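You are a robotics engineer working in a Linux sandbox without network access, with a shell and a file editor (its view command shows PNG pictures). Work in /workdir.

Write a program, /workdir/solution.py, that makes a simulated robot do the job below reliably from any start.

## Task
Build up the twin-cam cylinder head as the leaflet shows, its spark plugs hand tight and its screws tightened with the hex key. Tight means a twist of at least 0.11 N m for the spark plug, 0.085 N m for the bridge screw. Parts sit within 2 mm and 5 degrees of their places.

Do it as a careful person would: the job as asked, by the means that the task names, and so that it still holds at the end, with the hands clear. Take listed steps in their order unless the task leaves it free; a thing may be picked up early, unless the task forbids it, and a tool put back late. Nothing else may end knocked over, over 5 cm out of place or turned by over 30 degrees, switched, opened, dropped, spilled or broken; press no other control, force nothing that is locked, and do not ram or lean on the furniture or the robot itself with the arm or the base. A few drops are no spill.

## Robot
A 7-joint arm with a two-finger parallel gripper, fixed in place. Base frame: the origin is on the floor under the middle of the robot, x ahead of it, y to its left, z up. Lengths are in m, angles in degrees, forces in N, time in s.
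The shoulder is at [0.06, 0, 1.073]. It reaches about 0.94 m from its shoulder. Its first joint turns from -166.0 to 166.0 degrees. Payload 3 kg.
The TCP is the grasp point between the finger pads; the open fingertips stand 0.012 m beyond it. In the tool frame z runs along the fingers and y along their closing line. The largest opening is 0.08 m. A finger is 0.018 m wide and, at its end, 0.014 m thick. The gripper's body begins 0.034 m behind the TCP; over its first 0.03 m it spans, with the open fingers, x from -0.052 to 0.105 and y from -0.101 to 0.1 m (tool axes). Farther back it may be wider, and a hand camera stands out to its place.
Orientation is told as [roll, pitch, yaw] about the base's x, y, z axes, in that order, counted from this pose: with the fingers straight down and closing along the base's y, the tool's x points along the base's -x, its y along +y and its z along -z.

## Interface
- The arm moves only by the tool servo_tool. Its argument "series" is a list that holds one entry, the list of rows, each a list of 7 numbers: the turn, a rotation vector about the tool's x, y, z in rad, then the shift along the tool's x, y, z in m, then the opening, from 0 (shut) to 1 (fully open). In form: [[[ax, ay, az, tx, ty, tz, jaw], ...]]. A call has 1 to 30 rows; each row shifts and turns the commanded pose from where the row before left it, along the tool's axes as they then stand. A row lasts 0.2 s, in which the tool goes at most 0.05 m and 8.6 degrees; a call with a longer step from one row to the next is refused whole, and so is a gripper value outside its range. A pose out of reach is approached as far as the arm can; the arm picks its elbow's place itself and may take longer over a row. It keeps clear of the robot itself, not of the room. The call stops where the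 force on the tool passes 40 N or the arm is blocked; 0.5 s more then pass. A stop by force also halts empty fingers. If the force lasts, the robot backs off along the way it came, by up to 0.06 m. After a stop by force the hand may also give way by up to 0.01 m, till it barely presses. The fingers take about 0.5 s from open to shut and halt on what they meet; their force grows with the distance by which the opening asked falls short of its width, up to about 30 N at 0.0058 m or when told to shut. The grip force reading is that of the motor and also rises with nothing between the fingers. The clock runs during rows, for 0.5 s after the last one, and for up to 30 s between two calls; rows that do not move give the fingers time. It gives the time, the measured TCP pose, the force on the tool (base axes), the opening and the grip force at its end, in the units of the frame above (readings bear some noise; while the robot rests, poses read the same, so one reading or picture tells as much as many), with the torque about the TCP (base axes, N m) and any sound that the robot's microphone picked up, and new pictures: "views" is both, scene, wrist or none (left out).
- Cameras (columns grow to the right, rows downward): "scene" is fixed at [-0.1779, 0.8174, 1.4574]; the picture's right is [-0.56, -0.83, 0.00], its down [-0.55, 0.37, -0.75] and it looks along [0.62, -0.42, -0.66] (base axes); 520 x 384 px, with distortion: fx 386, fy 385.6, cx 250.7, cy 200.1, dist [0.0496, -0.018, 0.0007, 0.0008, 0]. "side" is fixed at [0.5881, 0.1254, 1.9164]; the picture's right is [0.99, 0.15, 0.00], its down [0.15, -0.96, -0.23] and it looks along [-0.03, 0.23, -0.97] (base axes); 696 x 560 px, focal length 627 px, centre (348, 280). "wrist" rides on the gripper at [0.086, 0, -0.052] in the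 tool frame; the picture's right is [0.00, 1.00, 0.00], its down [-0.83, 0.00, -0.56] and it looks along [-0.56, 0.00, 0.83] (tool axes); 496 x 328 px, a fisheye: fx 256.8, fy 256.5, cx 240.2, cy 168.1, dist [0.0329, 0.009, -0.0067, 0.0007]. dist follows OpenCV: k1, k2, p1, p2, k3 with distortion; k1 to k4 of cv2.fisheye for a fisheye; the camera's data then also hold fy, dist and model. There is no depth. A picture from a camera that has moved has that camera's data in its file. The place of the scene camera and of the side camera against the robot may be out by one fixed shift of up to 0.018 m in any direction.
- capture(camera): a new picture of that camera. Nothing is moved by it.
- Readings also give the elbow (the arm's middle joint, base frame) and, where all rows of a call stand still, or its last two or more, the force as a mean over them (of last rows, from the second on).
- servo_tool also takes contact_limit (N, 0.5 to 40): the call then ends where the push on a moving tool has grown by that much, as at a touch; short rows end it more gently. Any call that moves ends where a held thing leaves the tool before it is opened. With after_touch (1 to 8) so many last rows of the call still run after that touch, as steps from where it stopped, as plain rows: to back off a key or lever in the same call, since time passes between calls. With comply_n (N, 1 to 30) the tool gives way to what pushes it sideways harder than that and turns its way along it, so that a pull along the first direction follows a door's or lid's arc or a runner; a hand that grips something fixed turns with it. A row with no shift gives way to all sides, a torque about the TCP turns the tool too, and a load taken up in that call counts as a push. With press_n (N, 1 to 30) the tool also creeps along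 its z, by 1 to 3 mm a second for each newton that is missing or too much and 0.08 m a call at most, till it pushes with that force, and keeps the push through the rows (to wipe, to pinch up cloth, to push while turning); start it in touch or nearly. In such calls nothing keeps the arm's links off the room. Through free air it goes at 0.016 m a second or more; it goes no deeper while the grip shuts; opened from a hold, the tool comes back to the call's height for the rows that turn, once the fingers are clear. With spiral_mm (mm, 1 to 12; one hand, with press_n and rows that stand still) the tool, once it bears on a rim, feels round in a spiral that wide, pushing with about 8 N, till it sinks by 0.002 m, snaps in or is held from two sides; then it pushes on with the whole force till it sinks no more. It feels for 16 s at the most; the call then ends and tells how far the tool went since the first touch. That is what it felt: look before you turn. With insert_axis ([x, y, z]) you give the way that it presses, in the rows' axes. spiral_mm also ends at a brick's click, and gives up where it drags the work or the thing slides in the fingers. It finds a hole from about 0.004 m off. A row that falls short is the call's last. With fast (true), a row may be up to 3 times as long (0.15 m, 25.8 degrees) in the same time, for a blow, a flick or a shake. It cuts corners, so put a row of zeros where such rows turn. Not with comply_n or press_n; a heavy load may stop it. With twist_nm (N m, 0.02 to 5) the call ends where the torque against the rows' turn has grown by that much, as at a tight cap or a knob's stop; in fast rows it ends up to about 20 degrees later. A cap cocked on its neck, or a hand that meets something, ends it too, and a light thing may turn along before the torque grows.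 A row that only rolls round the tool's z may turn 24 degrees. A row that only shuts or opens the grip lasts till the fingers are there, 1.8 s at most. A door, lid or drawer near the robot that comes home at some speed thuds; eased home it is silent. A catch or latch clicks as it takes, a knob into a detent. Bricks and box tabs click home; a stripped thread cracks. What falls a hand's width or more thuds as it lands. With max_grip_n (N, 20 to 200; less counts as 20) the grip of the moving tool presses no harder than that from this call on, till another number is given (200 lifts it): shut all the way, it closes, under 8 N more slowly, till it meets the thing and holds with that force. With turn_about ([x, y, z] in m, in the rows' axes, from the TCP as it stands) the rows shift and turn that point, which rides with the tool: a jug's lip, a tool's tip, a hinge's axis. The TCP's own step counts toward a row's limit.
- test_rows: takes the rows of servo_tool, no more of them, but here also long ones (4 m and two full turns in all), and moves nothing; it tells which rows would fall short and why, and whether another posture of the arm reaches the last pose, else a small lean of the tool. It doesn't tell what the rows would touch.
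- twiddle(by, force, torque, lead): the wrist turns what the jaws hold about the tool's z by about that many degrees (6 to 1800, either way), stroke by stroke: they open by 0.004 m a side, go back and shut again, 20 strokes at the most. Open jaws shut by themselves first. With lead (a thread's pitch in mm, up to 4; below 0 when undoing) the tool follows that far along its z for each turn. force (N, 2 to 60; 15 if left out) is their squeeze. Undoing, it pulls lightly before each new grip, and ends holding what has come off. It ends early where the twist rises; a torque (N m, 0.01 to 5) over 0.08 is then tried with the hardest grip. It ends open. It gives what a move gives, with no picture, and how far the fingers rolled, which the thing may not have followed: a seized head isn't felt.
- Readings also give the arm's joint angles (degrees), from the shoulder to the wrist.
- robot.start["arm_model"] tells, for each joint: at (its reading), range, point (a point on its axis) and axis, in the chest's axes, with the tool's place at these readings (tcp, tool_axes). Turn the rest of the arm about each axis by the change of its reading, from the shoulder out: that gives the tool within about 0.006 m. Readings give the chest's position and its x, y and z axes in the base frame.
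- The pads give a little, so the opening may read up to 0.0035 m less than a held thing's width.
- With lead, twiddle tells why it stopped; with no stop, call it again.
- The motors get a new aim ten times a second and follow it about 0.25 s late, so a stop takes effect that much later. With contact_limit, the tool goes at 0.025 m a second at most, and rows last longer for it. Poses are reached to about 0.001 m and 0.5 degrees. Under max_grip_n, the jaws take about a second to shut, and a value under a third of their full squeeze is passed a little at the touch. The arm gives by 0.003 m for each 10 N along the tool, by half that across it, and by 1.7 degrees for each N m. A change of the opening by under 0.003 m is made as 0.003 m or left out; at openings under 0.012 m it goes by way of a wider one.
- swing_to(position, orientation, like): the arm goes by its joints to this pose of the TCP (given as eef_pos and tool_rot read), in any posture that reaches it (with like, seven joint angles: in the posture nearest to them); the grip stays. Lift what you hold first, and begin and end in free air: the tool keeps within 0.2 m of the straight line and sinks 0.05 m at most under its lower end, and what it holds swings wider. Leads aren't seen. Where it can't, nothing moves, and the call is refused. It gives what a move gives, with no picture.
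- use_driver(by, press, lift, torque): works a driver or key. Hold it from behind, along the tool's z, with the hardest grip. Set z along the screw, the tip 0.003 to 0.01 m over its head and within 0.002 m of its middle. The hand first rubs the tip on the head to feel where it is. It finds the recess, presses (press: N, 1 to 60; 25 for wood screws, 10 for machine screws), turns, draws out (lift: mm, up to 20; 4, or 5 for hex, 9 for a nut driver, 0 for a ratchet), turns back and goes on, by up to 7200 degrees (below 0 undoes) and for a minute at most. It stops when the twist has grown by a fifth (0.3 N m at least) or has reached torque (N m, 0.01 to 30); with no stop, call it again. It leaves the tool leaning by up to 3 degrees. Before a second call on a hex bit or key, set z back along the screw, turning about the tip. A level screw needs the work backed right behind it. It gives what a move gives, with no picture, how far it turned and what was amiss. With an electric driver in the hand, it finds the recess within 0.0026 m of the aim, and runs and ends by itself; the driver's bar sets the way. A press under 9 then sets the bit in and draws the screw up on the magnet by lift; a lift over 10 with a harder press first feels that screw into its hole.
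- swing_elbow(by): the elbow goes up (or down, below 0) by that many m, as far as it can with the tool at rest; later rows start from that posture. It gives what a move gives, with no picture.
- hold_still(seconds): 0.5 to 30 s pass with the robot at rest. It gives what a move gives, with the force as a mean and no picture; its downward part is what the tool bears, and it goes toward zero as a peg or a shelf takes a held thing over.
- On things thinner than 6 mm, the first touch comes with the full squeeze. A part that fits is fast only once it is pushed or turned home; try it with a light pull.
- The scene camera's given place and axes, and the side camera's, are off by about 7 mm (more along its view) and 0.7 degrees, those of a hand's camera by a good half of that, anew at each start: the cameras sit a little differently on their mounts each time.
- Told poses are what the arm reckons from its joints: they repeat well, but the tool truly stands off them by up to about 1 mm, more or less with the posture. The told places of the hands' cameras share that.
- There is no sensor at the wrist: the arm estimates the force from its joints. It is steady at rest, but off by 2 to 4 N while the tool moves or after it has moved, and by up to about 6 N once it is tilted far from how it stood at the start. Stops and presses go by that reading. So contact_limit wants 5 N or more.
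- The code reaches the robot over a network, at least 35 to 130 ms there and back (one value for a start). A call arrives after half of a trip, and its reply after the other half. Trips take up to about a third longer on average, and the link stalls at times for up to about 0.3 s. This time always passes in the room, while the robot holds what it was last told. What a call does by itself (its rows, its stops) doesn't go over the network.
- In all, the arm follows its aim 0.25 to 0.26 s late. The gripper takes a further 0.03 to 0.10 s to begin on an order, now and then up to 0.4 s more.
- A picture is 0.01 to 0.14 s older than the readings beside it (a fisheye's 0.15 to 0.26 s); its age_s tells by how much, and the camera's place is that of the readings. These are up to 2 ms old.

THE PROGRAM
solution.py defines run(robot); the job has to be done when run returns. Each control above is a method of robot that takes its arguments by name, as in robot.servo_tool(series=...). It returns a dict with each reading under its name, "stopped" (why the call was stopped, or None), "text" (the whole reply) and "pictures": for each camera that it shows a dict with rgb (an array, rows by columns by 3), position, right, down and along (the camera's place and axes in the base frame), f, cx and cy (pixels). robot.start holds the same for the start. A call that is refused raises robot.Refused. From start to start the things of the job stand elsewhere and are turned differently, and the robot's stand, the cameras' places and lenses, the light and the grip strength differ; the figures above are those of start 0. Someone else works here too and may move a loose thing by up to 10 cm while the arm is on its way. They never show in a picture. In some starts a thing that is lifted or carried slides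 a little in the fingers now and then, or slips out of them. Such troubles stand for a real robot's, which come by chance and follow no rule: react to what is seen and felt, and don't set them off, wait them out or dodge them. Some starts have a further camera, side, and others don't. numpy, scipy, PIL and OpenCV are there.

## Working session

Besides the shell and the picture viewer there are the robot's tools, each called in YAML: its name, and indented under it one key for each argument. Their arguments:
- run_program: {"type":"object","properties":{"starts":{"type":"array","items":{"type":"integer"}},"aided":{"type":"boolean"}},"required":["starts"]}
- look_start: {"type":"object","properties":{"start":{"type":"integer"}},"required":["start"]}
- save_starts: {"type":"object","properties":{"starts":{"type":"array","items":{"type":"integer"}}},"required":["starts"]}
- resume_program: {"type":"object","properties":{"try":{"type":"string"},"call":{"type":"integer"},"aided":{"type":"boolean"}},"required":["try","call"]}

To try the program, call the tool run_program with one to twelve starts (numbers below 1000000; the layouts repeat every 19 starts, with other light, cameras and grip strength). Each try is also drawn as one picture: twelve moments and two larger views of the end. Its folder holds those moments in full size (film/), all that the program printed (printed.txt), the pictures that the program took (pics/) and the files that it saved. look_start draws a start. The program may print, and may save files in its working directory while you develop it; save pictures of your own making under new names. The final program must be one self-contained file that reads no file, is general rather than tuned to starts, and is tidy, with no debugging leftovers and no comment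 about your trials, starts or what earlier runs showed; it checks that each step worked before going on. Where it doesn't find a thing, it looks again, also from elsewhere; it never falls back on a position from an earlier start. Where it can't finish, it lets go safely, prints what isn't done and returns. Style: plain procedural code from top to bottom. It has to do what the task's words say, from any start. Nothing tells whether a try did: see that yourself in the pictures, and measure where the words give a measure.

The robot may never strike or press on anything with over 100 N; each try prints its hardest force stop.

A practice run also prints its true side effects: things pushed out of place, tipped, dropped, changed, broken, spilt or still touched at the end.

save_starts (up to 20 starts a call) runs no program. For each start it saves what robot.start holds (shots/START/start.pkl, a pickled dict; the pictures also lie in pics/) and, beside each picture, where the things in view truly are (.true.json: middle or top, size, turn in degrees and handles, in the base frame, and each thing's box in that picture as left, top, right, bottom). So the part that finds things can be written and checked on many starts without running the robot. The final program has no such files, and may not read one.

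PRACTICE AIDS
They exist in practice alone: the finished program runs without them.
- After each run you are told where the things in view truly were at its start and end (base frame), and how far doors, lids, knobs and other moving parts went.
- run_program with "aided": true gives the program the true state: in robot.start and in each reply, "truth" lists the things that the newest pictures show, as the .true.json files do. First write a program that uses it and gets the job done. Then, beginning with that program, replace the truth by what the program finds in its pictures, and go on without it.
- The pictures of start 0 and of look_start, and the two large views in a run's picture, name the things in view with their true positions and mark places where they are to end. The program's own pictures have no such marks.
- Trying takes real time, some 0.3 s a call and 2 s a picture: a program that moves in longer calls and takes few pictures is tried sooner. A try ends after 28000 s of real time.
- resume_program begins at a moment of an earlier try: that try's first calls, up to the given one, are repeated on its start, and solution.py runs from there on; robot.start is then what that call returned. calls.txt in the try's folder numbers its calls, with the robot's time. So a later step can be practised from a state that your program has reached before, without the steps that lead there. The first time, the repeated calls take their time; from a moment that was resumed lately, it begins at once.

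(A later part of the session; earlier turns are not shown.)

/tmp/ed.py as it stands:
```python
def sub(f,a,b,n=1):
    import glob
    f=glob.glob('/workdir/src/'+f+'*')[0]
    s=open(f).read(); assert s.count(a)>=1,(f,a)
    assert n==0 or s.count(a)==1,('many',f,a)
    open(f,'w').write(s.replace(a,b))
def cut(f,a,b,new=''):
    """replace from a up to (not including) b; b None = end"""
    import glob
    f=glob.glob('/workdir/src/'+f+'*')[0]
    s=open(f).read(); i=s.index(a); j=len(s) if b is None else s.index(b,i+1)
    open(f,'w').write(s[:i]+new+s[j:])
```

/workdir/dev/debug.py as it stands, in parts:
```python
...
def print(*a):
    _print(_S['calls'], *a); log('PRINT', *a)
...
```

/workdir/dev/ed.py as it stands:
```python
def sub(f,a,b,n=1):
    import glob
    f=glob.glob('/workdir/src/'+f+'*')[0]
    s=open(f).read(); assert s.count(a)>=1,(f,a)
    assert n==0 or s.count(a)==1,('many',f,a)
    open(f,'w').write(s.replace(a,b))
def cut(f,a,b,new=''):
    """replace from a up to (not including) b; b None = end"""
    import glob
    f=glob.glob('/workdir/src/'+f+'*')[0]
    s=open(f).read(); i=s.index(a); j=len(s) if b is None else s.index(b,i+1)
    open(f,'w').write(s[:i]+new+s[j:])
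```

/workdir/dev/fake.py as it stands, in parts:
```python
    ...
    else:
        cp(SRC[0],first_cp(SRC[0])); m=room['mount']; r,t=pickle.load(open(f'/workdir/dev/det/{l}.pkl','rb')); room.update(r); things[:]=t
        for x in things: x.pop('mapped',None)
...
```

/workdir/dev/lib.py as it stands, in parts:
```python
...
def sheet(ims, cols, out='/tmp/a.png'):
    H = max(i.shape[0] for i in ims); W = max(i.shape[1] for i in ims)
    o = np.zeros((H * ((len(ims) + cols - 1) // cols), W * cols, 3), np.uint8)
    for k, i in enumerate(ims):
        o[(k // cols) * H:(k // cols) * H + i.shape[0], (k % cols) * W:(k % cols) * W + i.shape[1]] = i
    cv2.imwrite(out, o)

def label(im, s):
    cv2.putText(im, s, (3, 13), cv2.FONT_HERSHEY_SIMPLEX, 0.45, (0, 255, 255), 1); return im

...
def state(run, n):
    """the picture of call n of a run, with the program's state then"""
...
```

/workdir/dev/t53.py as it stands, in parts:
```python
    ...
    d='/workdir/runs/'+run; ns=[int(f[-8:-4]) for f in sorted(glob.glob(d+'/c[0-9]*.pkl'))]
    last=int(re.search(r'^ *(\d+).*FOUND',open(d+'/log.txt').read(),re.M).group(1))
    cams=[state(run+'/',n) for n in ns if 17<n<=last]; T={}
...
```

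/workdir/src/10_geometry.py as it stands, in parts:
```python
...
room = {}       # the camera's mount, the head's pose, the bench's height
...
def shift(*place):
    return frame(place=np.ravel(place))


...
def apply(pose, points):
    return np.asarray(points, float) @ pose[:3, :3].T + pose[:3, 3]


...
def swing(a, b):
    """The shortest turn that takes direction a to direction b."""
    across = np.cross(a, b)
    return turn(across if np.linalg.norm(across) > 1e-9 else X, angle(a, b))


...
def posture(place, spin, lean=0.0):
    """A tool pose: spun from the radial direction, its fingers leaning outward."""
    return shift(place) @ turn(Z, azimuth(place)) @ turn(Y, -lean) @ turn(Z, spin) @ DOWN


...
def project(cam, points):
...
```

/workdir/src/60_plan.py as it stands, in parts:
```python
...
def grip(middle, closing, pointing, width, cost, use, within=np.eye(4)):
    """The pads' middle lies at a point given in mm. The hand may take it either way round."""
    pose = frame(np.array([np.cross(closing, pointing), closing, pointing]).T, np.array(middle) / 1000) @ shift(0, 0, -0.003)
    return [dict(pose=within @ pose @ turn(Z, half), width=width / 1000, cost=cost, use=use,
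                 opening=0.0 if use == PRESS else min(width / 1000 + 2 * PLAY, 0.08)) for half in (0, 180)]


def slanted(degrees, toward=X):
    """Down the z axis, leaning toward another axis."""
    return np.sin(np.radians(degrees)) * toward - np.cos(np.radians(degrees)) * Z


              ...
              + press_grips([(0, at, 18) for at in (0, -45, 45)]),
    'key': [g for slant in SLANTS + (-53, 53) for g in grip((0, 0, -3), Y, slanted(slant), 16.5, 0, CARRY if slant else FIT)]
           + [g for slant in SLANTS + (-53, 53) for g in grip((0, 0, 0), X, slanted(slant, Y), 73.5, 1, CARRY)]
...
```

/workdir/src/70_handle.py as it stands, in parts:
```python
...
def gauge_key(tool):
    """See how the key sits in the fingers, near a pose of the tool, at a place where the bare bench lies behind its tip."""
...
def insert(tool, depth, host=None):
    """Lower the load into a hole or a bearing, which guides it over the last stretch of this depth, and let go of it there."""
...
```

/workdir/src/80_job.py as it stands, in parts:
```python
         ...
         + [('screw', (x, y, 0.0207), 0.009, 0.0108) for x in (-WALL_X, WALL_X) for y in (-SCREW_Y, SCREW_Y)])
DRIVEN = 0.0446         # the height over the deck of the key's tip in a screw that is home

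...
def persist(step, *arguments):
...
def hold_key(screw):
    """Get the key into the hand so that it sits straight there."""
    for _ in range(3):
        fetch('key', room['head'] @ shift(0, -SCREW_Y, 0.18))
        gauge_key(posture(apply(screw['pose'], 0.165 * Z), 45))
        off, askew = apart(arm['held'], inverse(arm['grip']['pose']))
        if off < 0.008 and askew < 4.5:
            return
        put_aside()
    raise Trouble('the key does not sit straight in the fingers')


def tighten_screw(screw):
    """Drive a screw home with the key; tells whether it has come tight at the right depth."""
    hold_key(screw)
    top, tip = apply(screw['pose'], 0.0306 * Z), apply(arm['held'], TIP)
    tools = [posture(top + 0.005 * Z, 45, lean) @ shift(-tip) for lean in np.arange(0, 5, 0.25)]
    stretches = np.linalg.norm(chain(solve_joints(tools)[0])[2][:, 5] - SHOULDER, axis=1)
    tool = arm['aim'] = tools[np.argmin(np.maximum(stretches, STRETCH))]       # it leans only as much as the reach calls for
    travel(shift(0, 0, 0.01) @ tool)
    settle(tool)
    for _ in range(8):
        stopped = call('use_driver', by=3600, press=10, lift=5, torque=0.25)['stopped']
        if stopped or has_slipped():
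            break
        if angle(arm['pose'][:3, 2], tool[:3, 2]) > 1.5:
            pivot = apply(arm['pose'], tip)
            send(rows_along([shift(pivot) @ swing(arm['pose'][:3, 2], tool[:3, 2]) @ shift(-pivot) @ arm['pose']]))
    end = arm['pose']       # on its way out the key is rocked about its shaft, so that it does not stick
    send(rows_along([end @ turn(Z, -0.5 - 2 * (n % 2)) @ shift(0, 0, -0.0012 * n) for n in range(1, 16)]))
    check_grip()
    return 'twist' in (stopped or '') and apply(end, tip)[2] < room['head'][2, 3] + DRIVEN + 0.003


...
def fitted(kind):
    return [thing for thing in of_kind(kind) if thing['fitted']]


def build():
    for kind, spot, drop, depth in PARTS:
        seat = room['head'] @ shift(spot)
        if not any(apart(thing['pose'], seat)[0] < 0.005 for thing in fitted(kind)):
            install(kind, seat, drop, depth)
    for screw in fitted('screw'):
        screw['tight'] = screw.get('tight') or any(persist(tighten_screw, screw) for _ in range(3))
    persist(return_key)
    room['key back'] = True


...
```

```bash
cd /workdir && grep -h "PRINT.*\(slipped\|left the tool\|has slid\)" runs/02[5-9]*/log.txt /dev/null -H | sed 's/runs\///; s/\/log.txt//; s/  */ /g' | cut -c1-110; for s in 24; do dev/lg 029_start24 45 185 "refit\|best_pick\|lower\|forget\|search" | head -60; done
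```

```text
025_start14: 349 966 PRINT Trying again: the arm did not get there: stopped in row 2: the held thing left the 
025_start14: 805 2034 PRINT Trying again: the screw has slipped out of the fingers
026_start14: 103 365 PRINT Trying again: the plug has slipped out of the fingers
026_start14: 297 870 PRINT Trying again: the small tappet has slipped out of the fingers
026_start20: 386 1167 PRINT Trying again: the inlet cam has slid in the fingers
027_start14: 494 1274 PRINT Trying again: the screw has slipped out of the fingers
027_start2: 169 635 PRINT Trying again: the large tappet has slipped out of the fingers
027_start2: 273 843 PRINT Trying again: the small tappet has slipped out of the fingers
027_start2: 418 1204 PRINT Trying again: the small tappet has slipped out of the fingers
027_start2: 597 1661 PRINT Trying again: the inlet cam has slipped out of the fingers
027_start2: 613 1706 PRINT Trying again: the inlet cam has slid in the fingers
027_start24: 61 168 PRINT Trying again: the plug has slipped out of the fingers
027_start25: 378 1102 PRINT Trying again: the inlet cam has slid in the fingers
027_start25: 399 1159 PRINT Trying again: the inlet cam has slid in the fingers
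027_start25: 418 1213 PRINT Trying again: the inlet cam has slid in the fingers
027_start25: 443 1280 PRINT Trying again: the inlet cam has slid in the fingers
027_start26: 234 659 PRINT Trying again: the arm did not get there: stopped in row 4: the held thing left the 
027_start26:1139 2957 PRINT Trying again: the arm did not get there: stopped in row 4: the held thing left the
027_start26:1401 3630 PRINT Trying again: the arm did not get there: stopped in row 4: the held thing left the
027_start26:1885 4819 PRINT Trying again: the arm did not get there: stopped in row 4: the held thing left the
027_start26:1886 4824 PRINT Trying again: the key has slipped out of the fingers
027_start28:1090 2973 PRINT Trying again: the inlet cam has slipped out of the fingers
027_start28:1135 3083 PRINT Trying again: the inlet cam has slid in the fingers
027_start28:1155 3138 PRINT Trying again: the inlet cam has slid in the fingers
027_start30: 527 1408 PRINT Trying again: the screw has slipped out of the fingers
027_start31: 85 343 PRINT Trying again: the plug has slipped out of the fingers
027_start31: 371 1081 PRINT Trying again: the inlet cam has slipped out of the fingers
028_start2: 506 1502 PRINT Trying again: the key has slipped out of the fingers
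028_start28: 127 527 PRINT Trying again: the large tappet has slipped out of the fingers
028_start28: 415 1124 PRINT Trying again: the arm did not get there: stopped in row 2: the held thing left the
028_start28: 760 2632 PRINT Trying again: the arm did not get there: stopped in row 4: the held thing left the
028_start35: 60 156 PRINT Trying again: the plug has slipped out of the fingers
028_start35: 206 722 PRINT Trying again: the large tappet has slipped out of the fingers
028_start35: 527 1445 PRINT Trying again: the screw has slid in the fingers
028_start36: 194 688 PRINT Trying again: the large tappet has slipped out of the fingers
029_start24: 61 167 PRINT Trying again: the bridge has slipped out of the fingers
029_start24: 178 464 PRINT Trying again: the bridge has slipped out of the fingers
029_start26: 655 1597 PRINT Trying again: the arm did not get there: stopped in row 4: the held thing left the
029_start34: 115 278 PRINT Trying again: the arm did not get there: stopped in row 2: the held thing left the 
029_start34: 768 2083 PRINT block 14 the key has slipped out of the fingers
029_start36: 180 412 PRINT Trying again: the screw has slipped out of the fingers
 53 120 FOUND leaflet<67.1 176.0 -81.9|0 0 1> 
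 53 120 FOUND key<373.0 24.0 31.1|0 0 1> 
 53 120 FOUND inlet cam<-272.0 17.2 -46.0|-0.01 -0.04 1> TRUE-me [0.5 0.6 0.4] tilt 0 me 2.3
 53 120 FOUND exhaust cam<-256.5 95.6 -45.9|0 -0.01 1> TRUE-me [-0.5 0.5 0.3] tilt 0 me 0.6
 53 120 FOUND block<274.9 -145.0 -82.0|0 0 1> 
 53 120 FOUND rack<-264.2 56.5 -81.9|0 0 1> 
 53 120 FOUND bridge<341.5 -61.7 -82.0|0 0 1> TRUE-me [ 1. -0. 0.4] tilt 0 me 0.0
 53 120 FOUND bridge<211.3 14.3 -81.8|0 0 1> TRUE-me [ 0.5 -0.2 0.2] tilt 0 me 0.0
 53 120 FOUND plug<55.9 -179.9 -71.6|0.86 0.51 0> TRUE-me [ 0.6 0.4 -0. ] tilt 90 me 90.0
 53 120 FOUND plug<221.2 113.8 -71.7|0.99 0.13 0> TRUE-me [ 0.5 -0.7 0.1] tilt 90 me 90.0
 53 120 FOUND large tappet<-390.1 -155.4 -82.0|0 0 1> TRUE-me [0.6 0.5 0.4] tilt 0 me 0.0
 53 120 FOUND large tappet<-321.1 -107.4 -82.0|0 0 1> TRUE-me [0.3 1.2 0.4] tilt 0 me 0.0
 53 120 FOUND large tappet<-391.4 -69.7 -81.9|0 0 1> TRUE-me [0.6 1.2 0.3] tilt 0 me 0.0
 53 120 FOUND large tappet<-241.7 -191.2 -82.0|0 0 1> TRUE-me [0.6 0.8 0.4] tilt 0 me 0.0
 53 120 FOUND small tappet<8.7 -214.1 -81.7|0 0 1> TRUE-me [0.5 0.8 0.1] tilt 0 me 0.0
 53 120 FOUND small tappet<-149.1 -168.6 -81.9|0 0 1> TRUE-me [-0. 0.7 0.2] tilt 0 me 0.0
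 53 120 FOUND small tappet<-172.9 -101.6 -82.1|0 0 1> TRUE-me [0.5 0.9 0.5] tilt 0 me 0.0
 53 120 FOUND small tappet<-393.8 -212.8 -82.0|0 0 1> TRUE-me [0.6 0.7 0.3] tilt 0 me 0.0
 53 120 FOUND screw<-65.7 -138.7 -79.4|0.90 -0.42 0.10> TRUE-me [-38.5 -10.7 0.2] tilt 84 me 84.0
 53 120 FOUND screw<-135.2 -36.5 -79.4|-0.67 0.73 0.10> TRUE-me [0.9 0.3 0.2] tilt 84 me 84.0
 53 120 FOUND screw<245.2 -208.9 -79.4|-0.65 -0.75 0.10> TRUE-me [-325.6 64.5 0.2] tilt 84 me 84.0
 53 120 FOUND screw<-96.4 -170.3 -79.3|0.34 0.93 0.10> TRUE-me [0.7 0.1 0.2] tilt 84 me 84.0
 53 120 FOUND stand<373.1 23.9 -81.7|0 0 1> 
 53 120 install bridge <-88.0 0.0 22.5|0 0 1> 0 0.0085
 53 120 approach bridge<211.3 14.3 -81.8|0 0 1> <211.3 14.3 -66.3|0 0 -1> 0.025 
 59 164 grasp -> None grip(use 0 w 18) n0 open 17.5
 60 165 insert <-88.0 0.0 38.0|0 0 -1> 0.0085
 61 167 * servo_tool <189.8 18.3 17.7|0 0 -1> stopped in row 4: the held thing left the tool; the commanded pose is now the measured one
 61 167 PRINT Trying again: the bridge has slipped out of the fingers
 61 167 recover
 62 168 find_again bridge<190.0 17.9 1.8|0 0 1>
 62 168 look_round [0.613 0.416 0.832]
 68 185 FOUND bridge<240.3 31.7 -81.9|0 0 1> TRUE-me [0.5 0. 0.3] tilt 90 me 0.0
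 68 185 approach bridge<240.3 31.7 -81.9|0 0 1> <240.3 31.7 -66.4|0 0 -1> 0.025 
 74 198 grasp -> None grip(use 0 w 18) n0 open 17.5
 75 199 insert <-88.0 0.0 38.0|0 0 -1> 0.0085
 77 203 gauge -> 0 cam77 TRUE-me [1.2 0.3 0.4] tilt 90 me 0.3 held-nominal [0.1 0. 1. ]
 81 226 * servo_tool <-86.7 0.9 46.0|0 0 -1> the tool went since the first touch: [0.0011, -0.001, -0.0001]
 83 228 PRINT Trying again: the bridge does not go into its place
 83 228 recover
 83 228 put_aside
 87 238 find_again bridge<220.0 4.7 -81.9|0 0 1>
 87 238 look_round [0.625 0.385 0.749]
 93 254 FOUND bridge<220.2 4.3 -81.9|0 0 1> TRUE-me [0.7 0.6 0.3] tilt 90 me 0.0
 93 254 approach bridge<341.5 -61.7 -82.0|0 0 1> <340.0 -62.0 -63.6|0.48 0.13 -0.87> 0.025 
 99 268 grasp -> None grip(use 0 w 18) n7 open 17.5
 100 268 insert <-88.0 -1.5 40.9|0 0.50 -0.87> 0.0085
 102 274 gauge -> 0 cam102 TRUE-me [ 0.3 -0.7 -0.3] tilt 0 me 0.3 held-nominal [-0.1 0. -0.3]
 108 284 press_home bridge<-88.1 0.7 23.7|0 0 1> <-88.0 0.0 22.5|0 0 1>
 114 297 press_home -> True 
 114 297 install bridge <88.0 0.0 22.5|0 0 1> 0 0.0085
 114 297 approach bridge<220.2 4.3 -81.9|0 0 1> <220.2 4.3 -66.4|0 0 -1> 0.025 
 120 310 grasp -> None grip(use 0 w 18) n0 open 17.7
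 121 312 insert <88.0 0.0 38.0|0 0 -1> 0.0085
 123 319 gauge -> 0 cam123 TRUE-me [1.2 0. 0.6] tilt 90 me 0.1 held-nominal [-0.3 0. -0.1]
 130 345 * servo_tool <89.1 -0.4 44.5|0 0.01 -1> the tool went since the first touch: [0.0004, -0.0009, -0.0004]
 132 346 PRINT Trying again: the bridge does not go into its place
 132 346 recover
 132 346 put_aside
 136 358 find_again bridge<224.6 -9.4 -81.5|0 0 1>
```

```bash
cd /workdir && cat > /tmp/e.py <<'E'
import sys; sys.path.insert(0,'/workdir/dev')
from ed import *
sub('80','''def tighten_screw(screw):
    """Drive a screw home with the key; tells whether it has come tight at the right depth."""''','''def tighten_screw(screw, spin):
    """Drive a screw home with the key; tells whether it has come tight, with the tip where it belongs."""''')
sub('80','posture(top + 0.005 * Z, 45, lean)','posture(top + 0.0065 * Z, spin, lean)')
sub('80','''    return 'twist' in (stopped or '') and apply(end, tip)[2] < room['head'][2, 3] + DRIVEN + 0.003''',
'''    miss = apply(end, tip) - (top - DRIVEN * Z)
    return 'twist' in (stopped or '') and np.linalg.norm(miss[:2]) < 0.0045 and -0.005 < miss[2] < 0.003''')
sub('80',"DRIVEN = 0.0446         # the height over the deck of the key's tip in a screw that is home",
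"DRIVEN = 0.0067         # how far the key's tip goes below the top of a loose screw as it drives that home")
sub('80','''    for screw in fitted('screw'):
        screw['tight'] = screw.get('tight') or any(persist(tighten_screw, screw) for _ in range(3))
''','''    for spin in 2 * (135, 60, 170, 100, 25):        # where the key misses a recess, it comes back turned another way
        for screw in fitted('screw'):
            screw['tight'] = screw.get('tight') or persist(tighten_screw, screw, spin)
''')
sub('80',"gauge_key(posture(apply(screw['pose'], 0.165 * Z), 45))","gauge_key(posture(apply(screw['pose'], 0.168 * Z), 90))")
sub('80',"if off < 0.008 and askew < 4.5:","if off < 0.007 and askew < 3.5:")
sub('60',"for g in grip((0, 0, -3), Y, slanted(slant), 16.5, 0,","for g in grip((0, 0, -3 if slant else 0), Y, slanted(slant), 16.5, 0,")
E
python3 /tmp/e.py; grep -n "PRINT" runs/028_start19/log.txt | cut -c1-140; W=150 dev/lg 028_start19 480 700 "refit\|lower\|forget\|search\|look_round\|best_pick\|grasp" | tail -50
```

```text
623: 660  1869    PRINT Trying again: the screw lies where neither the hand nor the key gets at it
641: 666  1903    PRINT Trying again: the screw lies where neither the hand nor the key gets at it
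659: 672  1950    PRINT Trying again: the screw lies where neither the hand nor the key gets at it
677: 678  1983    PRINT Trying again: the screw lies where neither the hand nor the key gets at it
733: 701  2095    PRINT Trying again: the screw lies where neither the hand nor the key gets at it
753: 707  2142    PRINT Trying again: the screw lies where neither the hand nor the key gets at it
754: 707  2142  PRINT Stopped: a step failed again and again
757: 708  2146  PRINT Not done: screw, 1 not fitted and 3 not known to be tight
758: 708  2146  PRINT Not done: the key is not known to be back in its stand
759: 708  2146  PRINT end t=2146 cpu=405
 654 1830 plan_stroke -> {gain=0.003} 
 654 1830 find_again screw<389.8 -162.0 -79.2|-0.94 0.34 0.10>
 660 1869 FOUND screw<271.3 -173.8 -79.0|1 0.07 0.07> TRUE-me [-80.4 239.5 11.7] tilt 180 me 86.0
 660 1869 PRINT Trying again: the screw lies where neither the hand nor the key gets at it
 660 1869 recover
 660 1869 plan_drag -> {cost=inf} 
 660 1869 rake screw ..
 660 1869 plan_stroke -> {gain=0.003} 
 660 1869 plan_stroke -> {gain=0.003} 
 660 1869 plan_stroke -> {gain=0.003} 
 660 1869 plan_stroke -> {gain=0.003} 
 660 1869 find_again screw<271.3 -173.8 -79.0|1 0.07 0.07>
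 666 1903 FOUND screw<190.2 -173.4 -79.2|-0.99 0.06 0.11> TRUE-me [ 31.2 239.1 11.4] tilt 180 me 83.9
 666 1903 PRINT Trying again: the screw lies where neither the hand nor the key gets at it
 666 1903 recover
 666 1903 plan_drag -> {cost=inf} 
 666 1903 rake screw ..
 666 1903 plan_stroke -> {gain=0.003} 
 666 1903 plan_stroke -> {gain=0.003} 
 666 1903 plan_stroke -> {gain=0.003} 
 666 1903 plan_stroke -> {gain=0.003} 
 666 1903 find_again screw<190.2 -173.4 -79.2|-0.99 0.06 0.11>
 672 1950 FOUND screw<225.5 -175.2 -79.2|-1 0.04 0.08> TRUE-me [ -4.1 241.2 11.7] tilt 180 me 85.3
 672 1950 PRINT Trying again: the screw lies where neither the hand nor the key gets at it
 672 1950 recover
 672 1950 plan_drag -> {cost=inf} 
 672 1950 rake screw ..
 672 1950 plan_stroke -> {gain=0.003} 
 672 1950 plan_stroke -> {gain=0.003} 
 672 1950 plan_stroke -> {gain=0.003} 
 672 1950 plan_stroke -> {gain=0.003} 
 672 1950 find_again screw<225.5 -175.2 -79.2|-1 0.04 0.08>
 678 1983 FOUND screw<218.9 88.9 -79.4|-0.53 -0.84 0.10> TRUE-me [-4.7 -9.3 11.5] tilt 180 me 84.0
 678 1983 PRINT Trying again: the screw lies where neither the hand nor the key gets at it
 678 1983 recover
 678 1983 approach screw<218.9 88.9 -79.4|-0.53 -0.84 0.10> <211.1 74.3 -66.4|-0.11 0.49 -0.87> 0.036 
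 680 1995 find_again screw<218.9 88.9 -79.4|-0.53 -0.84 0.10>
 686 2014 FOUND screw<185.9 84.3 -79.4|0.70 -0.70 0.10> TRUE-me [ 9.6 -6.9 11.6] tilt 180 me 84.0
 686 2014 approach -> False 
 686 2014 approach screw<185.9 84.3 -79.4|0.70 -0.70 0.10> <197.5 72.1 -66.4|-0.25 0.43 -0.87> 0.024 
 689 2030 find_again screw<185.9 84.3 -79.4|0.70 -0.70 0.10>
 695 2048 FOUND screw<119.6 92.1 -78.8|-0.99 -0.12 0.12> TRUE-me [101.7 -23.6 10.7] tilt 180 me 83.2
 695 2048 approach -> False 
 695 2048 plan_drag -> {cost=inf} 
 695 2048 rake screw ..
 695 2048 plan_stroke -> {gain=0.003} 
 695 2048 plan_stroke -> {gain=0.003} 
 695 2048 plan_stroke -> {gain=0.003} 
 695 2048 plan_stroke -> {gain=0.003} 
 695 2048 find_again screw<119.6 92.1 -78.8|-0.99 -0.12 0.12>
```

```bash
cd /workdir && W=190 dev/lg 028_start19 480 656 "lower\|search\|look_round\|best_pick\|grasp\|gauge" | grep -n "rake\|FOUND\|forget\|plan_stroke\|install\|take_stock" | cut -d: -f2- | tail -32; grep "refit.*screw" runs/028_start19/log.txt | awk '$1>=640 && $1<=700' | sed 's/  */ /g' | cut -c1-130 | tail -22
```

```text
 489 1344 forget screw<87.6 -62.3 21.3|0 0 1>
 489 1344 install screw <88.0 64.0 20.7|0 0 1> 0.009 0.0108
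 489 1344 rake screw ..
 489 1344 plan_stroke -> {gain=0.05357 thing=screw<88.2 129.1 -79.3|0.93 -0.35 0.10> tools=[<53.2 109.5 16.2|0.29 0.18 -0.94> <89.2 109.5 16.2|0.29 0.18 -0.94>] step=<-126.7 -753.4 -821.2|0 
 520 1421 plan_stroke -> {gain=0.05438 thing=screw<88.2 129.1 -79.3|0.93 -0.35 0.10> tools=[<53.0 109.4 16.2|0.30 0.19 -0.94> <89.0 109.4 16.2|0.30 0.19 -0.94>] step=<-126.7 -753.4 -821.2|0 
 525 1442 forget screw<110.6 134.8 -79.3|0.93 -0.35 0.10>
 531 1455 FOUND screw<100.1 140.1 -79.4|0.97 -0.23 0.10> TRUE-me [0.8 0.9 0.5] tilt 84 me 84.0
 531 1455 plan_stroke -> {gain=0.1141 thing=screw<100.1 140.1 -79.4|0.97 -0.23 0.10> tools=[<121.8 103.5 9.0|-0.26 0.43 -0.86> <157.2 68.2 9.0|-0.26 0.43 -0.86>] step=<-126.6 -784.3 -821.2|0
 536 1478 forget screw<122.6 114.8 -79.4|0.97 -0.23 0.10>
 543 1501 FOUND screw<111.8 100.2 -79.3|0.99 0.08 0.10> TRUE-me [1.5 0.7 0.5] tilt 84 me 84.0
 543 1501 plan_stroke -> {gain=0.2076 thing=screw<111.8 100.2 -79.3|0.99 0.08 0.10> tools=[<130.2 78.8 16.3|-0.16 0.31 -0.94> <161.3 47.7 16.3|-0.16 0.31 -0.94>] step=<-125.9 -784.2 -821.2|0
 548 1524 forget screw<135.0 75.0 -79.3|0.99 0.08 0.10>
 554 1540 FOUND screw<119.3 101.5 -80.3|0.39 -0.90 0.16> TRUE-me [0.9 1. 0.6] tilt 84 me 80.5
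 554 1540 plan_stroke -> {gain=0.1708 thing=screw<119.3 101.5 -80.3|0.39 -0.90 0.16> tools=[<142.0 35.8 15.4|-0.15 0.30 -0.94> <142.1 77.8 15.4|-0.15 0.30 -0.94>] step=<-139.7 -746.5 -821.2|
 559 1567 forget screw<128.8 114.0 -80.3|0.39 -0.90 0.16>
 565 1583 FOUND screw<129.7 109.5 -79.5|0.38 -0.92 0.10> TRUE-me [1.4 1. 0.6] tilt 84 me 84.0
 565 1583 plan_stroke -> {gain=0.09621 thing=screw<129.7 109.5 -79.5|0.38 -0.92 0.10> tools=[<138.3 79.5 16.2|-0.16 0.29 -0.94> <179.9 55.5 16.2|-0.16 0.29 -0.94>] step=<-119.2 -774.3 -821.2
 569 1601 forget screw<159.7 94.2 -79.5|0.38 -0.92 0.10>
 575 1621 FOUND screw<162.6 106.4 -79.4|0.29 -0.95 0.10> TRUE-me [0.9 1.7 0.6] tilt 84 me 84.0
 575 1621 plan_stroke -> {gain=0.05627 thing=screw<162.6 106.4 -79.4|0.29 -0.95 0.10> tools=[<171.6 79.9 16.2|-0.15 0.30 -0.94> <207.0 44.5 16.2|-0.15 0.30 -0.94>] step=<-123.6 -781.6 -821.2
 579 1640 forget screw<188.1 83.9 -79.4|0.29 -0.95 0.10>
 585 1659 FOUND screw<191.1 93.3 -79.5|0.28 -0.95 0.10> TRUE-me [0.9 0.8 0.6] tilt 84 me 84.0
 612 1738 forget screw<208.2 70.5 -79.5|0.29 -0.95 0.10>
 618 1756 take_stock [[-0.17 0.27 ..] [-0.02 0.35 [0.42 0.25 -0.25 -0.42]] [0.12 0.27 ..]]
 654 1830 FOUND screw<389.8 -162.0 -79.2|-0.94 0.34 0.10> TRUE-me [-169.2 223.5 11.4] tilt 180 me 84.1
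 654 1830 rake screw ..
 654 1830 plan_stroke -> {gain=0.003} 
 654 1830 plan_stroke -> {gain=0.003} 
 654 1830 plan_stroke -> {gain=0.003} 
 654 1830 plan_stroke -> {gain=0.003} 
 654 1830 forget screw<389.8 -162.0 -79.2|-0.94 0.34 0.10>
 678 1983 refit -> 0.6604 screw<219.7 90.1 -76.3|-0.53 -0.84 -0.07> [cam674 cam678] TRUE-me [ -5.4 -10.5 11.1] tilt 180 me 93.9
 678 1983 refit -> 0.5243 screw<218.9 88.9 -79.4|-0.53 -0.84 0.10> [cam674 cam678] TRUE-me [-4.7 -9.3 11.5] tilt 180 me 84.0
 680 1995 refit -> 0.2692 screw<220.2 86.5 -79.4|-0.52 -0.85 0.10> [cam680] TRUE-me [-6.1 -6.9 11.6] tilt 180 me 84.0
 686 2014 refit -> 0.3657 screw<193.4 40.9 -80.6|0.41 0.91 0.07> [cam684 cam686 cam682] TRUE-me [ 6.5 11.9 13.3] tilt 180 me 86.1
 686 2014 refit -> 0.3218 screw<193.1 41.3 -79.4|0.43 0.90 0.10> [cam684 cam686 cam682] TRUE-me [ 6.6 11.6 11.5] tilt 180 me 84.0
 686 2014 refit -> 0.575 screw<213.9 90.8 -86.4|-0.34 -0.90 0.27> [cam682 cam686 cam684] TRUE-me [ -2.6 -10.3 16.1] tilt 180 me 74
 686 2014 refit -> 0.3647 screw<213.9 91.4 -79.4|-0.34 -0.94 0.10> [cam682 cam686 cam684] TRUE-me [ -2.6 -10.4 11.6] tilt 180 me 8
 686 2014 refit -> 0.525 screw<185.2 85.1 -81.2|0.71 -0.70 0.10> [cam684 cam682 cam686] TRUE-me [10.2 -7.7 13.5] tilt 180 me 84.3
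 686 2014 refit -> 0.4562 screw<185.9 84.3 -79.4|0.70 -0.70 0.10> [cam684 cam682 cam686] TRUE-me [ 9.6 -6.9 11.6] tilt 180 me 84.0
 689 2030 refit -> 0.2188 screw<186.3 85.7 -79.4|0.69 -0.72 0.10> [cam689] TRUE-me [ 9.3 -8.1 11.6] tilt 180 me 84.0
 695 2048 refit -> 0.3631 screw<199.5 38.9 -80.7|0.18 0.98 0.07> [cam695 cam691 cam693] TRUE-me [ 3.9 12.8 13.3] tilt 180 me 85.9
 695 2048 refit -> 0.2959 screw<198.8 39.2 -79.4|0.20 0.97 0.10> [cam695 cam691 cam693] TRUE-me [ 4.2 12.6 11.5] tilt 180 me 84.0
 695 2048 refit -> 0.5437 screw<216.0 89.9 -85.3|-0.41 -0.88 0.24> [cam693 cam695 cam691] TRUE-me [-3.5 -9.8 15.4] tilt 180 me 76.
 695 2048 refit -> 0.3626 screw<215.9 89.9 -79.4|-0.42 -0.90 0.10> [cam693 cam695 cam691] TRUE-me [-3.3 -9.4 11.6] tilt 180 me 84.
 695 2048 refit -> 0.5455 screw<186.5 86.3 -82.4|0.66 -0.74 0.13> [cam693 cam691 cam695] TRUE-me [ 9.6 -8.3 14.2] tilt 180 me 82.5
 695 2048 refit -> 0.3879 screw<187.3 86.0 -79.4|0.64 -0.76 0.10> [cam693 cam691 cam695] TRUE-me [ 9.1 -7.7 11.6] tilt 180 me 84.0
 695 2048 refit -> 0.3353 screw<231.2 61.9 -82.1|-0.98 0.14 0.13> [cam695 cam693 cam691] TRUE-me [-10. 2.7 13.9] tilt 180 me 82.4
 695 2048 refit -> 0.2249 screw<231.4 60.9 -79.4|-0.98 0.16 0.10> [cam695 cam693 cam691] TRUE-me [-10.2 3.3 11.5] tilt 180 me 84.0
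 695 2048 refit -> 0.3253 screw<178.5 58.0 -81.3|0.96 0.28 0.10> [cam691 cam695 cam693] TRUE-me [13.1 4.4 13.5] tilt 180 me 84.0
 695 2048 refit -> 0.2426 screw<178.6 57.6 -79.4|0.95 0.28 0.10> [cam691 cam695 cam693] TRUE-me [13. 4.8 11.6] tilt 180 me 84.0
 695 2048 refit -> 0.3239 screw<125.0 90.7 -82.4|-0.99 -0.06 0.14> [cam691 cam693 cam695] TRUE-me [ 96.3 -23.2 14. ] tilt 180 me 8
 695 2048 refit -> 0.5256 screw<119.6 92.1 -78.8|-0.99 -0.12 0.12> [cam691 cam693 cam695] TRUE-me [101.7 -23.6 10.7] tilt 180 me 8
```

```bash
cd /workdir && W=190 dev/lg 028_start27 560 745 "lower\|search\|look_round\|best_pick\|grasp\|gauge\|refit\|plan_stroke -> {gain=0.003}\|recover\|plan_drag -> {cost=inf" | tail -48
```

```text
 661 1926 approach screw<140.0 106.0 -79.3|0.14 0.98 0.10> <143.9 132.5 -68.4|0.02 0.10 -0.99> 0.017 
 664 1940 * swing_elbow <143.7 132.5 -23.3|0.01 0.11 -0.99> out of reach, approached as far as the arm can: row 1
 675 1963 find_again screw<-262.1 -176.1 -74.6|-0.50 -0.86 0.10>
 675 1963 forget screw<-262.1 -176.1 -74.6|-0.50 -0.86 0.10>
 682 1986 FOUND screw<-263.5 -173.2 -79.3|-0.44 -0.89 0.10> TRUE-me [0.2 0.4 0. ] tilt 84 me 84.0
 682 1986 approach screw<-263.5 -173.2 -79.3|-0.44 -0.89 0.10> <-276.2 -198.7 -65.3|0.28 0.56 -0.78> 0.017 
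 685 1996 approach -> False 
 685 1996 approach screw<-266.5 -172.9 -79.3|-0.34 -0.93 0.10> <-276.3 -199.6 -65.3|0.22 0.59 -0.78> 0.017 
 692 2007 insert <95.0 -72.4 59.5|-0.45 0.54 -0.71> 0.0108
 701 2027 * servo_tool <93.7 -71.5 55.6|-0.46 0.55 -0.70> the tool went since the first touch: [-0.0008, 0.0011, -0.0141] | stopped in row 8: it sank and bears again, or is held from two sid
 704 2032 sits -> True 
 704 2032 forget screw<89.3 -67.5 20.7|0 0 1>
 704 2032 install screw <88.0 64.0 20.7|0 0 1> 0.009 0.0108
 704 2032 rake screw ..
 704 2032 find_again screw<309.3 55.8 -78.8|-0.11 0.99 0.06>
 704 2032 forget screw<309.3 55.8 -78.8|-0.11 0.99 0.06>
 710 2079 FOUND screw<308.5 57.5 -78.8|-0.09 0.99 0.06> TRUE-me [-214.5 -148.1 109.2] tilt 2 me 86.7
 710 2079 PRINT Trying again: the screw lies where neither the hand nor the key gets at it
 710 2079 rake screw ..
 710 2079 find_again screw<308.5 57.5 -78.8|-0.09 0.99 0.06>
 710 2079 forget screw<308.5 57.5 -78.8|-0.09 0.99 0.06>
 716 2126 FOUND screw<309.2 55.0 -79.1|-0.12 0.99 0.07> TRUE-me [-214.8 -145.5 109.3] tilt 2 me 85.8
 716 2126 PRINT Trying again: the screw lies where neither the hand nor the key gets at it
 716 2126 rake screw ..
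 716 2126 find_again screw<309.2 55.0 -79.1|-0.12 0.99 0.07>
 716 2126 forget screw<309.2 55.0 -79.1|-0.12 0.99 0.07>
 722 2174 FOUND screw<309.5 55.1 -78.7|-0.11 0.99 0.06> TRUE-me [-215.2 -145.6 109.1] tilt 2 me 86.3
 722 2174 PRINT Trying again: the screw lies where neither the hand nor the key gets at it
 722 2174 rake screw ..
 722 2174 find_again screw<309.5 55.1 -78.7|-0.11 0.99 0.06>
 722 2174 forget screw<309.5 55.1 -78.7|-0.11 0.99 0.06>
 728 2221 FOUND screw<309.5 54.3 -78.7|-0.12 0.99 0.06> TRUE-me [-215. -144.8 109.1] tilt 2 me 86.4
 728 2221 PRINT Trying again: the screw lies where neither the hand nor the key gets at it
 728 2221 rake screw ..
 728 2221 find_again screw<309.5 54.3 -78.7|-0.12 0.99 0.06>
 728 2221 forget screw<309.5 54.3 -78.7|-0.12 0.99 0.06>
 734 2269 FOUND screw<309.4 55.3 -79.3|-0.13 0.99 0.09> TRUE-me [-214.8 -145.8 109.3] tilt 2 me 85.1
 734 2269 PRINT Trying again: the screw lies where neither the hand nor the key gets at it
 734 2269 rake screw ..
 734 2269 find_again screw<309.4 55.3 -79.3|-0.13 0.99 0.09>
 734 2269 forget screw<309.4 55.3 -79.3|-0.13 0.99 0.09>
 740 2316 FOUND screw<308.9 56.6 -78.7|-0.10 0.99 0.06> TRUE-me [-214.8 -147.1 109.1] tilt 2 me 86.8
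 740 2316 PRINT Trying again: the screw lies where neither the hand nor the key gets at it
 740 2316 PRINT Stopped: a step failed again and again
 740 2316 wind_up
 741 2321 PRINT Not done: screw, 1 not fitted and 3 not known to be tight
 741 2321 PRINT Not done: the key is not known to be back in its stand
 741 2321 PRINT end t=2321 cpu=558
```

```bash
cd /workdir && W=170 dev/lg 028_start19 585 618 "refit.*key\|refit.*block\|gauge" | tail -32; awk '$1>=661 && $1<=675' runs/028_start27/log.txt | sed 's/  */ /g' | cut -c1-200; grep -n "FOUND screw\|forget screw" runs/028_start27/log.txt | sed 's/  */ /g' | cut -d: -f2| cut -c1-110 | awk '$1<662' | tail -14
```

```text
 585 1659 refit -> 0.869 screw<191.1 93.3 -79.5|0.28 -0.95 0.10> [cam585 cam581 cam583] TRUE-me [0.9 0.8 0.6] tilt 84 me 84.0
 585 1659 FOUND screw<191.1 93.3 -79.5|0.28 -0.95 0.10> TRUE-me [0.9 0.8 0.6] tilt 84 me 84.0
 585 1659 best_pick -> {cost=17.35 thing=screw<191.1 93.3 -79.5|0.28 -0.95 0.10> number=198 tool=<196.5 76.7 -66.4|-0.35 0.58 -0.73> way=} 
 585 1659 put_aside
 585 1659 stow <180.6 -144.9 29.1|0 0 -1>
 585 1659 insert <180.6 -144.9 29.1|0 0 -1> 0.011 block<275.5 -144.9 -82.0|0 0 1>
 594 1676 lower -> 0.0007291 <179.8 -145.2 30.1|0 0 -1> off [0.4 0.4 0.7]
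 603 1701 best_pick -> {cost=inf} 
 603 1701 best_pick -> {cost=inf} 
 603 1701 plan_drag -> {thing=screw<191.1 93.3 -79.5|0.28 -0.95 0.10> grip=grip(use 3 w 0) tool=<191.0 65.8 -58.8|-0.14 0.32 -0.94> step=<-130.2 -784.8 -821.2|0 0 1> cost
 603 1701 drag {thing=screw<191.1 93.3 -79.5|0.28 -0.95 0.10> grip=grip(use 3 w 0) tool=<191.0 65.8 -58.8|-0.14 0.32 -0.94> step=<-130.2 -784.8 -821.2|0 0 1> cost=19.66}
 603 1701 approach screw<191.1 93.3 -79.5|0.28 -0.95 0.10> <191.0 65.8 -58.8|-0.14 0.32 -0.94> 0
 606 1727 refit -> 0.9815 screw<191.0 93.5 -79.5|0.29 -0.95 0.10> [cam606] TRUE-me [0.9 0.5 0.6] tilt 84 me 84.0
 609 1733 lower -> -0.0001793 <190.5 66.0 -59.0|-0.15 0.32 -0.94> off [-0.4 0.4 -0.2]
 610 1736 * servo_tool <207.7 43.0 -65.0|-0.15 0.32 -0.94> 
 612 1738 find_again screw<208.2 70.5 -79.5|0.29 -0.95 0.10>
 612 1738 forget screw<208.2 70.5 -79.5|0.29 -0.95 0.10>
 612 1738 look_round [0.832 0.321 0.743]
 618 1756 refit -> 0.3653 screw<187.6 44.5 -79.9|0.63 0.78 0.06> [cam616 cam614 cam618] TRUE-me [ 9. 10.3 12.7] tilt 180 me 86.7
 618 1756 refit -> 0.3254 screw<188.4 44.4 -79.3|0.61 0.79 0.10> [cam616 cam614 cam618] TRUE-me [ 8.5 10.2 11.5] tilt 180 me 84.0
 618 1756 refit -> 0.5697 screw<212.8 92.0 -84.2|-0.30 -0.94 0.18> [cam614 cam618 cam616] TRUE-me [ -2.1 -11. 15.1] tilt 180 me 79.4
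 618 1756 refit -> 0.3851 screw<212.4 91.4 -79.4|-0.29 -0.95 0.10> [cam614 cam618 cam616] TRUE-me [ -1.8 -10.2 11.6] tilt 180 me 84.0
 618 1756 refit -> 0.3295 screw<223.9 46.8 -81.2|-0.71 0.70 0.08> [cam618 cam616 cam614] TRUE-me [-6.9 9.1 13.7] tilt 180 me 85.3
 618 1756 refit -> 0.226 screw<224.5 47.1 -79.4|-0.73 0.68 0.10> [cam618 cam616 cam614] TRUE-me [-7.2 9.2 11.5] tilt 180 me 84.0
 618 1756 refit -> 0.5152 screw<186.9 86.9 -78.4|0.65 -0.76 0> [cam614 cam616 cam618] TRUE-me [ 9.4 -8.5 12.2] tilt 180 me 89.9
 618 1756 refit -> 0.432 screw<187.8 86.0 -79.3|0.63 -0.77 0.10> [cam614 cam616 cam618] TRUE-me [ 8.7 -7.6 11.5] tilt 180 me 84.0
 618 1756 refit -> 0.3471 screw<232.0 68.3 -81.3|-0.99 -0.10 0.10> [cam614 cam618 cam616] TRUE-me [-10.7 -0.1 13.5] tilt 180 me 84.2
 618 1756 refit -> 0.2209 screw<232.1 68.2 -79.4|-0.99 -0.11 0.10> [cam614 cam618 cam616] TRUE-me [-10.8 0.2 11.6] tilt 180 me 84.0
 618 1756 refit -> 0 screw<85.1 95.3 -79.3|0.90 -0.42 0.10> [cam616 cam614 cam618] TRUE-me [107.3 -22.2 11.5] tilt 180 me 84.0
 618 1756 refit -> 0.2759 screw<87.8 88.3 -70.7|0.93 -0.35 0.13> [cam616 cam614 cam618] TRUE-me [104.2 -16.3 2.5] tilt 180 me 82.5
 618 1756 search -> None missing ['screw']
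 618 1756 take_stock [[-0.17 0.27 ..] [-0.02 0.35 [0.42 0.25 -0.25 -0.42]] [0.12 0.27 ..]]
 661 1926 refit -> 0.6842 screw<309.5 58.9 -80.9|-0.11 0.99 0.06> [cam659 cam661 cam657] TRUE-me [-165.7 47.2 2.3] tilt 84 me 86.4
 661 1926 refit -> 0.5909 screw<309.3 55.8 -78.8|-0.11 0.99 0.06> [cam659 cam661 cam657] TRUE-me [-165.5 50.2 0.2] tilt 84 me 86.5
 661 1926 FOUND screw<309.3 55.8 -78.8|-0.11 0.99 0.06> TRUE-me [-165.5 50.2 0.2] tilt 84 me 86.5
 661 1926 search -> None missing []
 661 1926 PRINT Trying again: the screw lies where neither the hand nor the key gets at it
 661 1926 recover
 661 1926 fetch screw <88.0 -64.0 29.7|0.00 0.00 1.00>
 661 1926 best_pick -> {cost=inf} 
 661 1926 best_pick -> {cost=11.48 thing=screw<140.0 106.0 -79.3|0.14 0.98 0.10> number=9 tool=<143.9 132.5 -68.4|0.02 0.10 -0.99> way=[0. 0. 1.]} 
 661 1926 approach screw<140.0 106.0 -79.3|0.14 0.98 0.10> <143.9 132.5 -68.4|0.02 0.10 -0.99> 0.017 [0. 0. 1.]
 663 1938 refit -> 0.6346 screw<139.2 106.0 -79.3|0.15 0.98 0.10> [cam663] TRUE-me [0.7 0.2 0.1] tilt 84 me 84.0
 664 1940 * swing_elbow <143.7 132.5 -23.3|0.01 0.11 -0.99> F [-0.6 1.4 0.7] out of reach, approached as far as the arm can: row 1
 667 1946 lower -> 0.0003994 <142.8 132.3 -68.0|0.01 0.10 -0.99> off [-0.2 0.2 0.4] F [-1.4 1.3 0.3]
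 667 1946 approach -> True 
 668 1947 grasp -> None grip(use 1 w 10) n9 open 8.8
 669 1948 set_down <-275.6 -199.8 -68.4|-0.05 -0.09 -0.99>
 672 1959 * servo_tool <-274.9 -200.3 -63.3|-0.06 -0.09 -0.99> F [0.8 0.4 1.5] stopped in row 11: force changed by as much as was asked; the commanded pose now lies on the row's line, as far along as 
 673 1961 * servo_tool <-275.5 -199.2 -63.3|-0.05 -0.09 -0.99> F [-0.5 1. 2.2] stopped in row 4: force changed by as much as was asked; the commanded pose now lies on the row's line, as far along as t
 673 1961 lower -> 0.004595 <-275.5 -199.2 -63.3|-0.05 -0.09 -0.99> off [0.5 0.3 4.6] F [-0.5 1. 2.2]
 675 1963 find_again screw<-262.1 -176.1 -74.6|-0.50 -0.86 0.10>
 675 1963 forget screw<-262.1 -176.1 -74.6|-0.50 -0.86 0.10>
 675 1963 look_round [0.142 0.595 0.749]
 567 1569 forget screw<155.9 -153.3 -79.0|-0.02 1.00 0.07>
 573 1586 FOUND screw<157.5 -153.3 -79.0|-0.07 0.99 0.08> TRUE-me [-0.9 -0.1 0.2] tilt 84 me 85.7
 585 1626 forget screw<-285.1 -189.7 -78.8|0.99 0.01 0.10>
 591 1643 FOUND screw<-188.6 34.8 -69.4|0.03 -1.00 0.00> TRUE-me [ -81.3 -209.5 -8.3] tilt 84 me 89.8
 594 1661 forget screw<-188.6 34.8 -69.4|0.03 -1.00 0.00>
 615 1750 forget screw<116.5 100.4 -73.1|-0.39 0.91 -0.12>
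 622 1773 FOUND screw<117.1 102.9 -79.4|-0.41 0.91 0.10> TRUE-me [-0.6 -0.5 0.2] tilt 84 me 84.0
 622 1773 FOUND screw<316.1 21.9 -79.2|-0.18 0.98 0.09> TRUE-me [-203.1 79.4 0.2] tilt 84 me 84.9
 626 1798 forget screw<150.6 111.8 -79.4|-0.41 0.91 0.10>
 632 1818 FOUND screw<303.7 90.7 -79.1|0.20 -0.98 0.07> TRUE-me [-164.6 45.5 0.4] tilt 84 me 86.0
 649 1865 forget screw<316.1 21.9 -79.2|-0.18 0.98 0.09>
 655 1913 FOUND screw<140.0 106.0 -79.3|0.14 0.98 0.10> TRUE-me [-0.2 0.1 0. ] tilt 84 me 84.0
 655 1913 forget screw<303.7 90.7 -79.1|0.20 -0.98 0.07>
 661 1926 FOUND screw<309.3 55.8 -78.8|-0.11 0.99 0.06> TRUE-me [-165.5 50.2 0.2] tilt 84 me 86.5
```

```bash
cd /workdir/dev && cat > t63.py <<'E'
from lib import *
cases=[('028_start27/',(657,659,661),(309.3,55.8,-78.8),(-.11,.99,.06)),('028_start27/',(587,589,591),(-188.6,34.8,-69.4),(.03,-1,0)),('028_start27/',(587,589,591),(-270,-175,-79),(1,0,.1)),
('028_start19/',(656,658,660),(271.3,-173.8,-79),(1,.07,.07)),('028_start19/',(614,616,618),(214,80,-51),(0,0,-1))]
ims=[]
for run,ns,p,d in cases:
    for n in ns:
        try: cam=state(run,n)
        except Exception as e: print(run,n,e); continue
        P=room['head']@shift(np.array(p)/1000)@swing(Z,np.array(d))
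        px=project(cam,apply(P,(0,0,.015))); x,y=px.astype(int)
        im=np.pad(cam['rgb'],((60,60),(60,60),(0,0)))[np.clip(y,0,328)+20:np.clip(y,0,328)+100,np.clip(x,0,496)+20:np.clip(x,0,496)+100]
        ims.append(label(np.ascontiguousarray(cv2.resize(im.astype(np.uint8)[:,:,::-1],None,fx=2.5,fy=2.5,interpolation=cv2.INTER_CUBIC)),'%s %d'%(run[-3:],n)))
sheet(ims,6)
E
export OMP_NUM_THREADS=1; python3 t63.py
```

```text
(no output)
```

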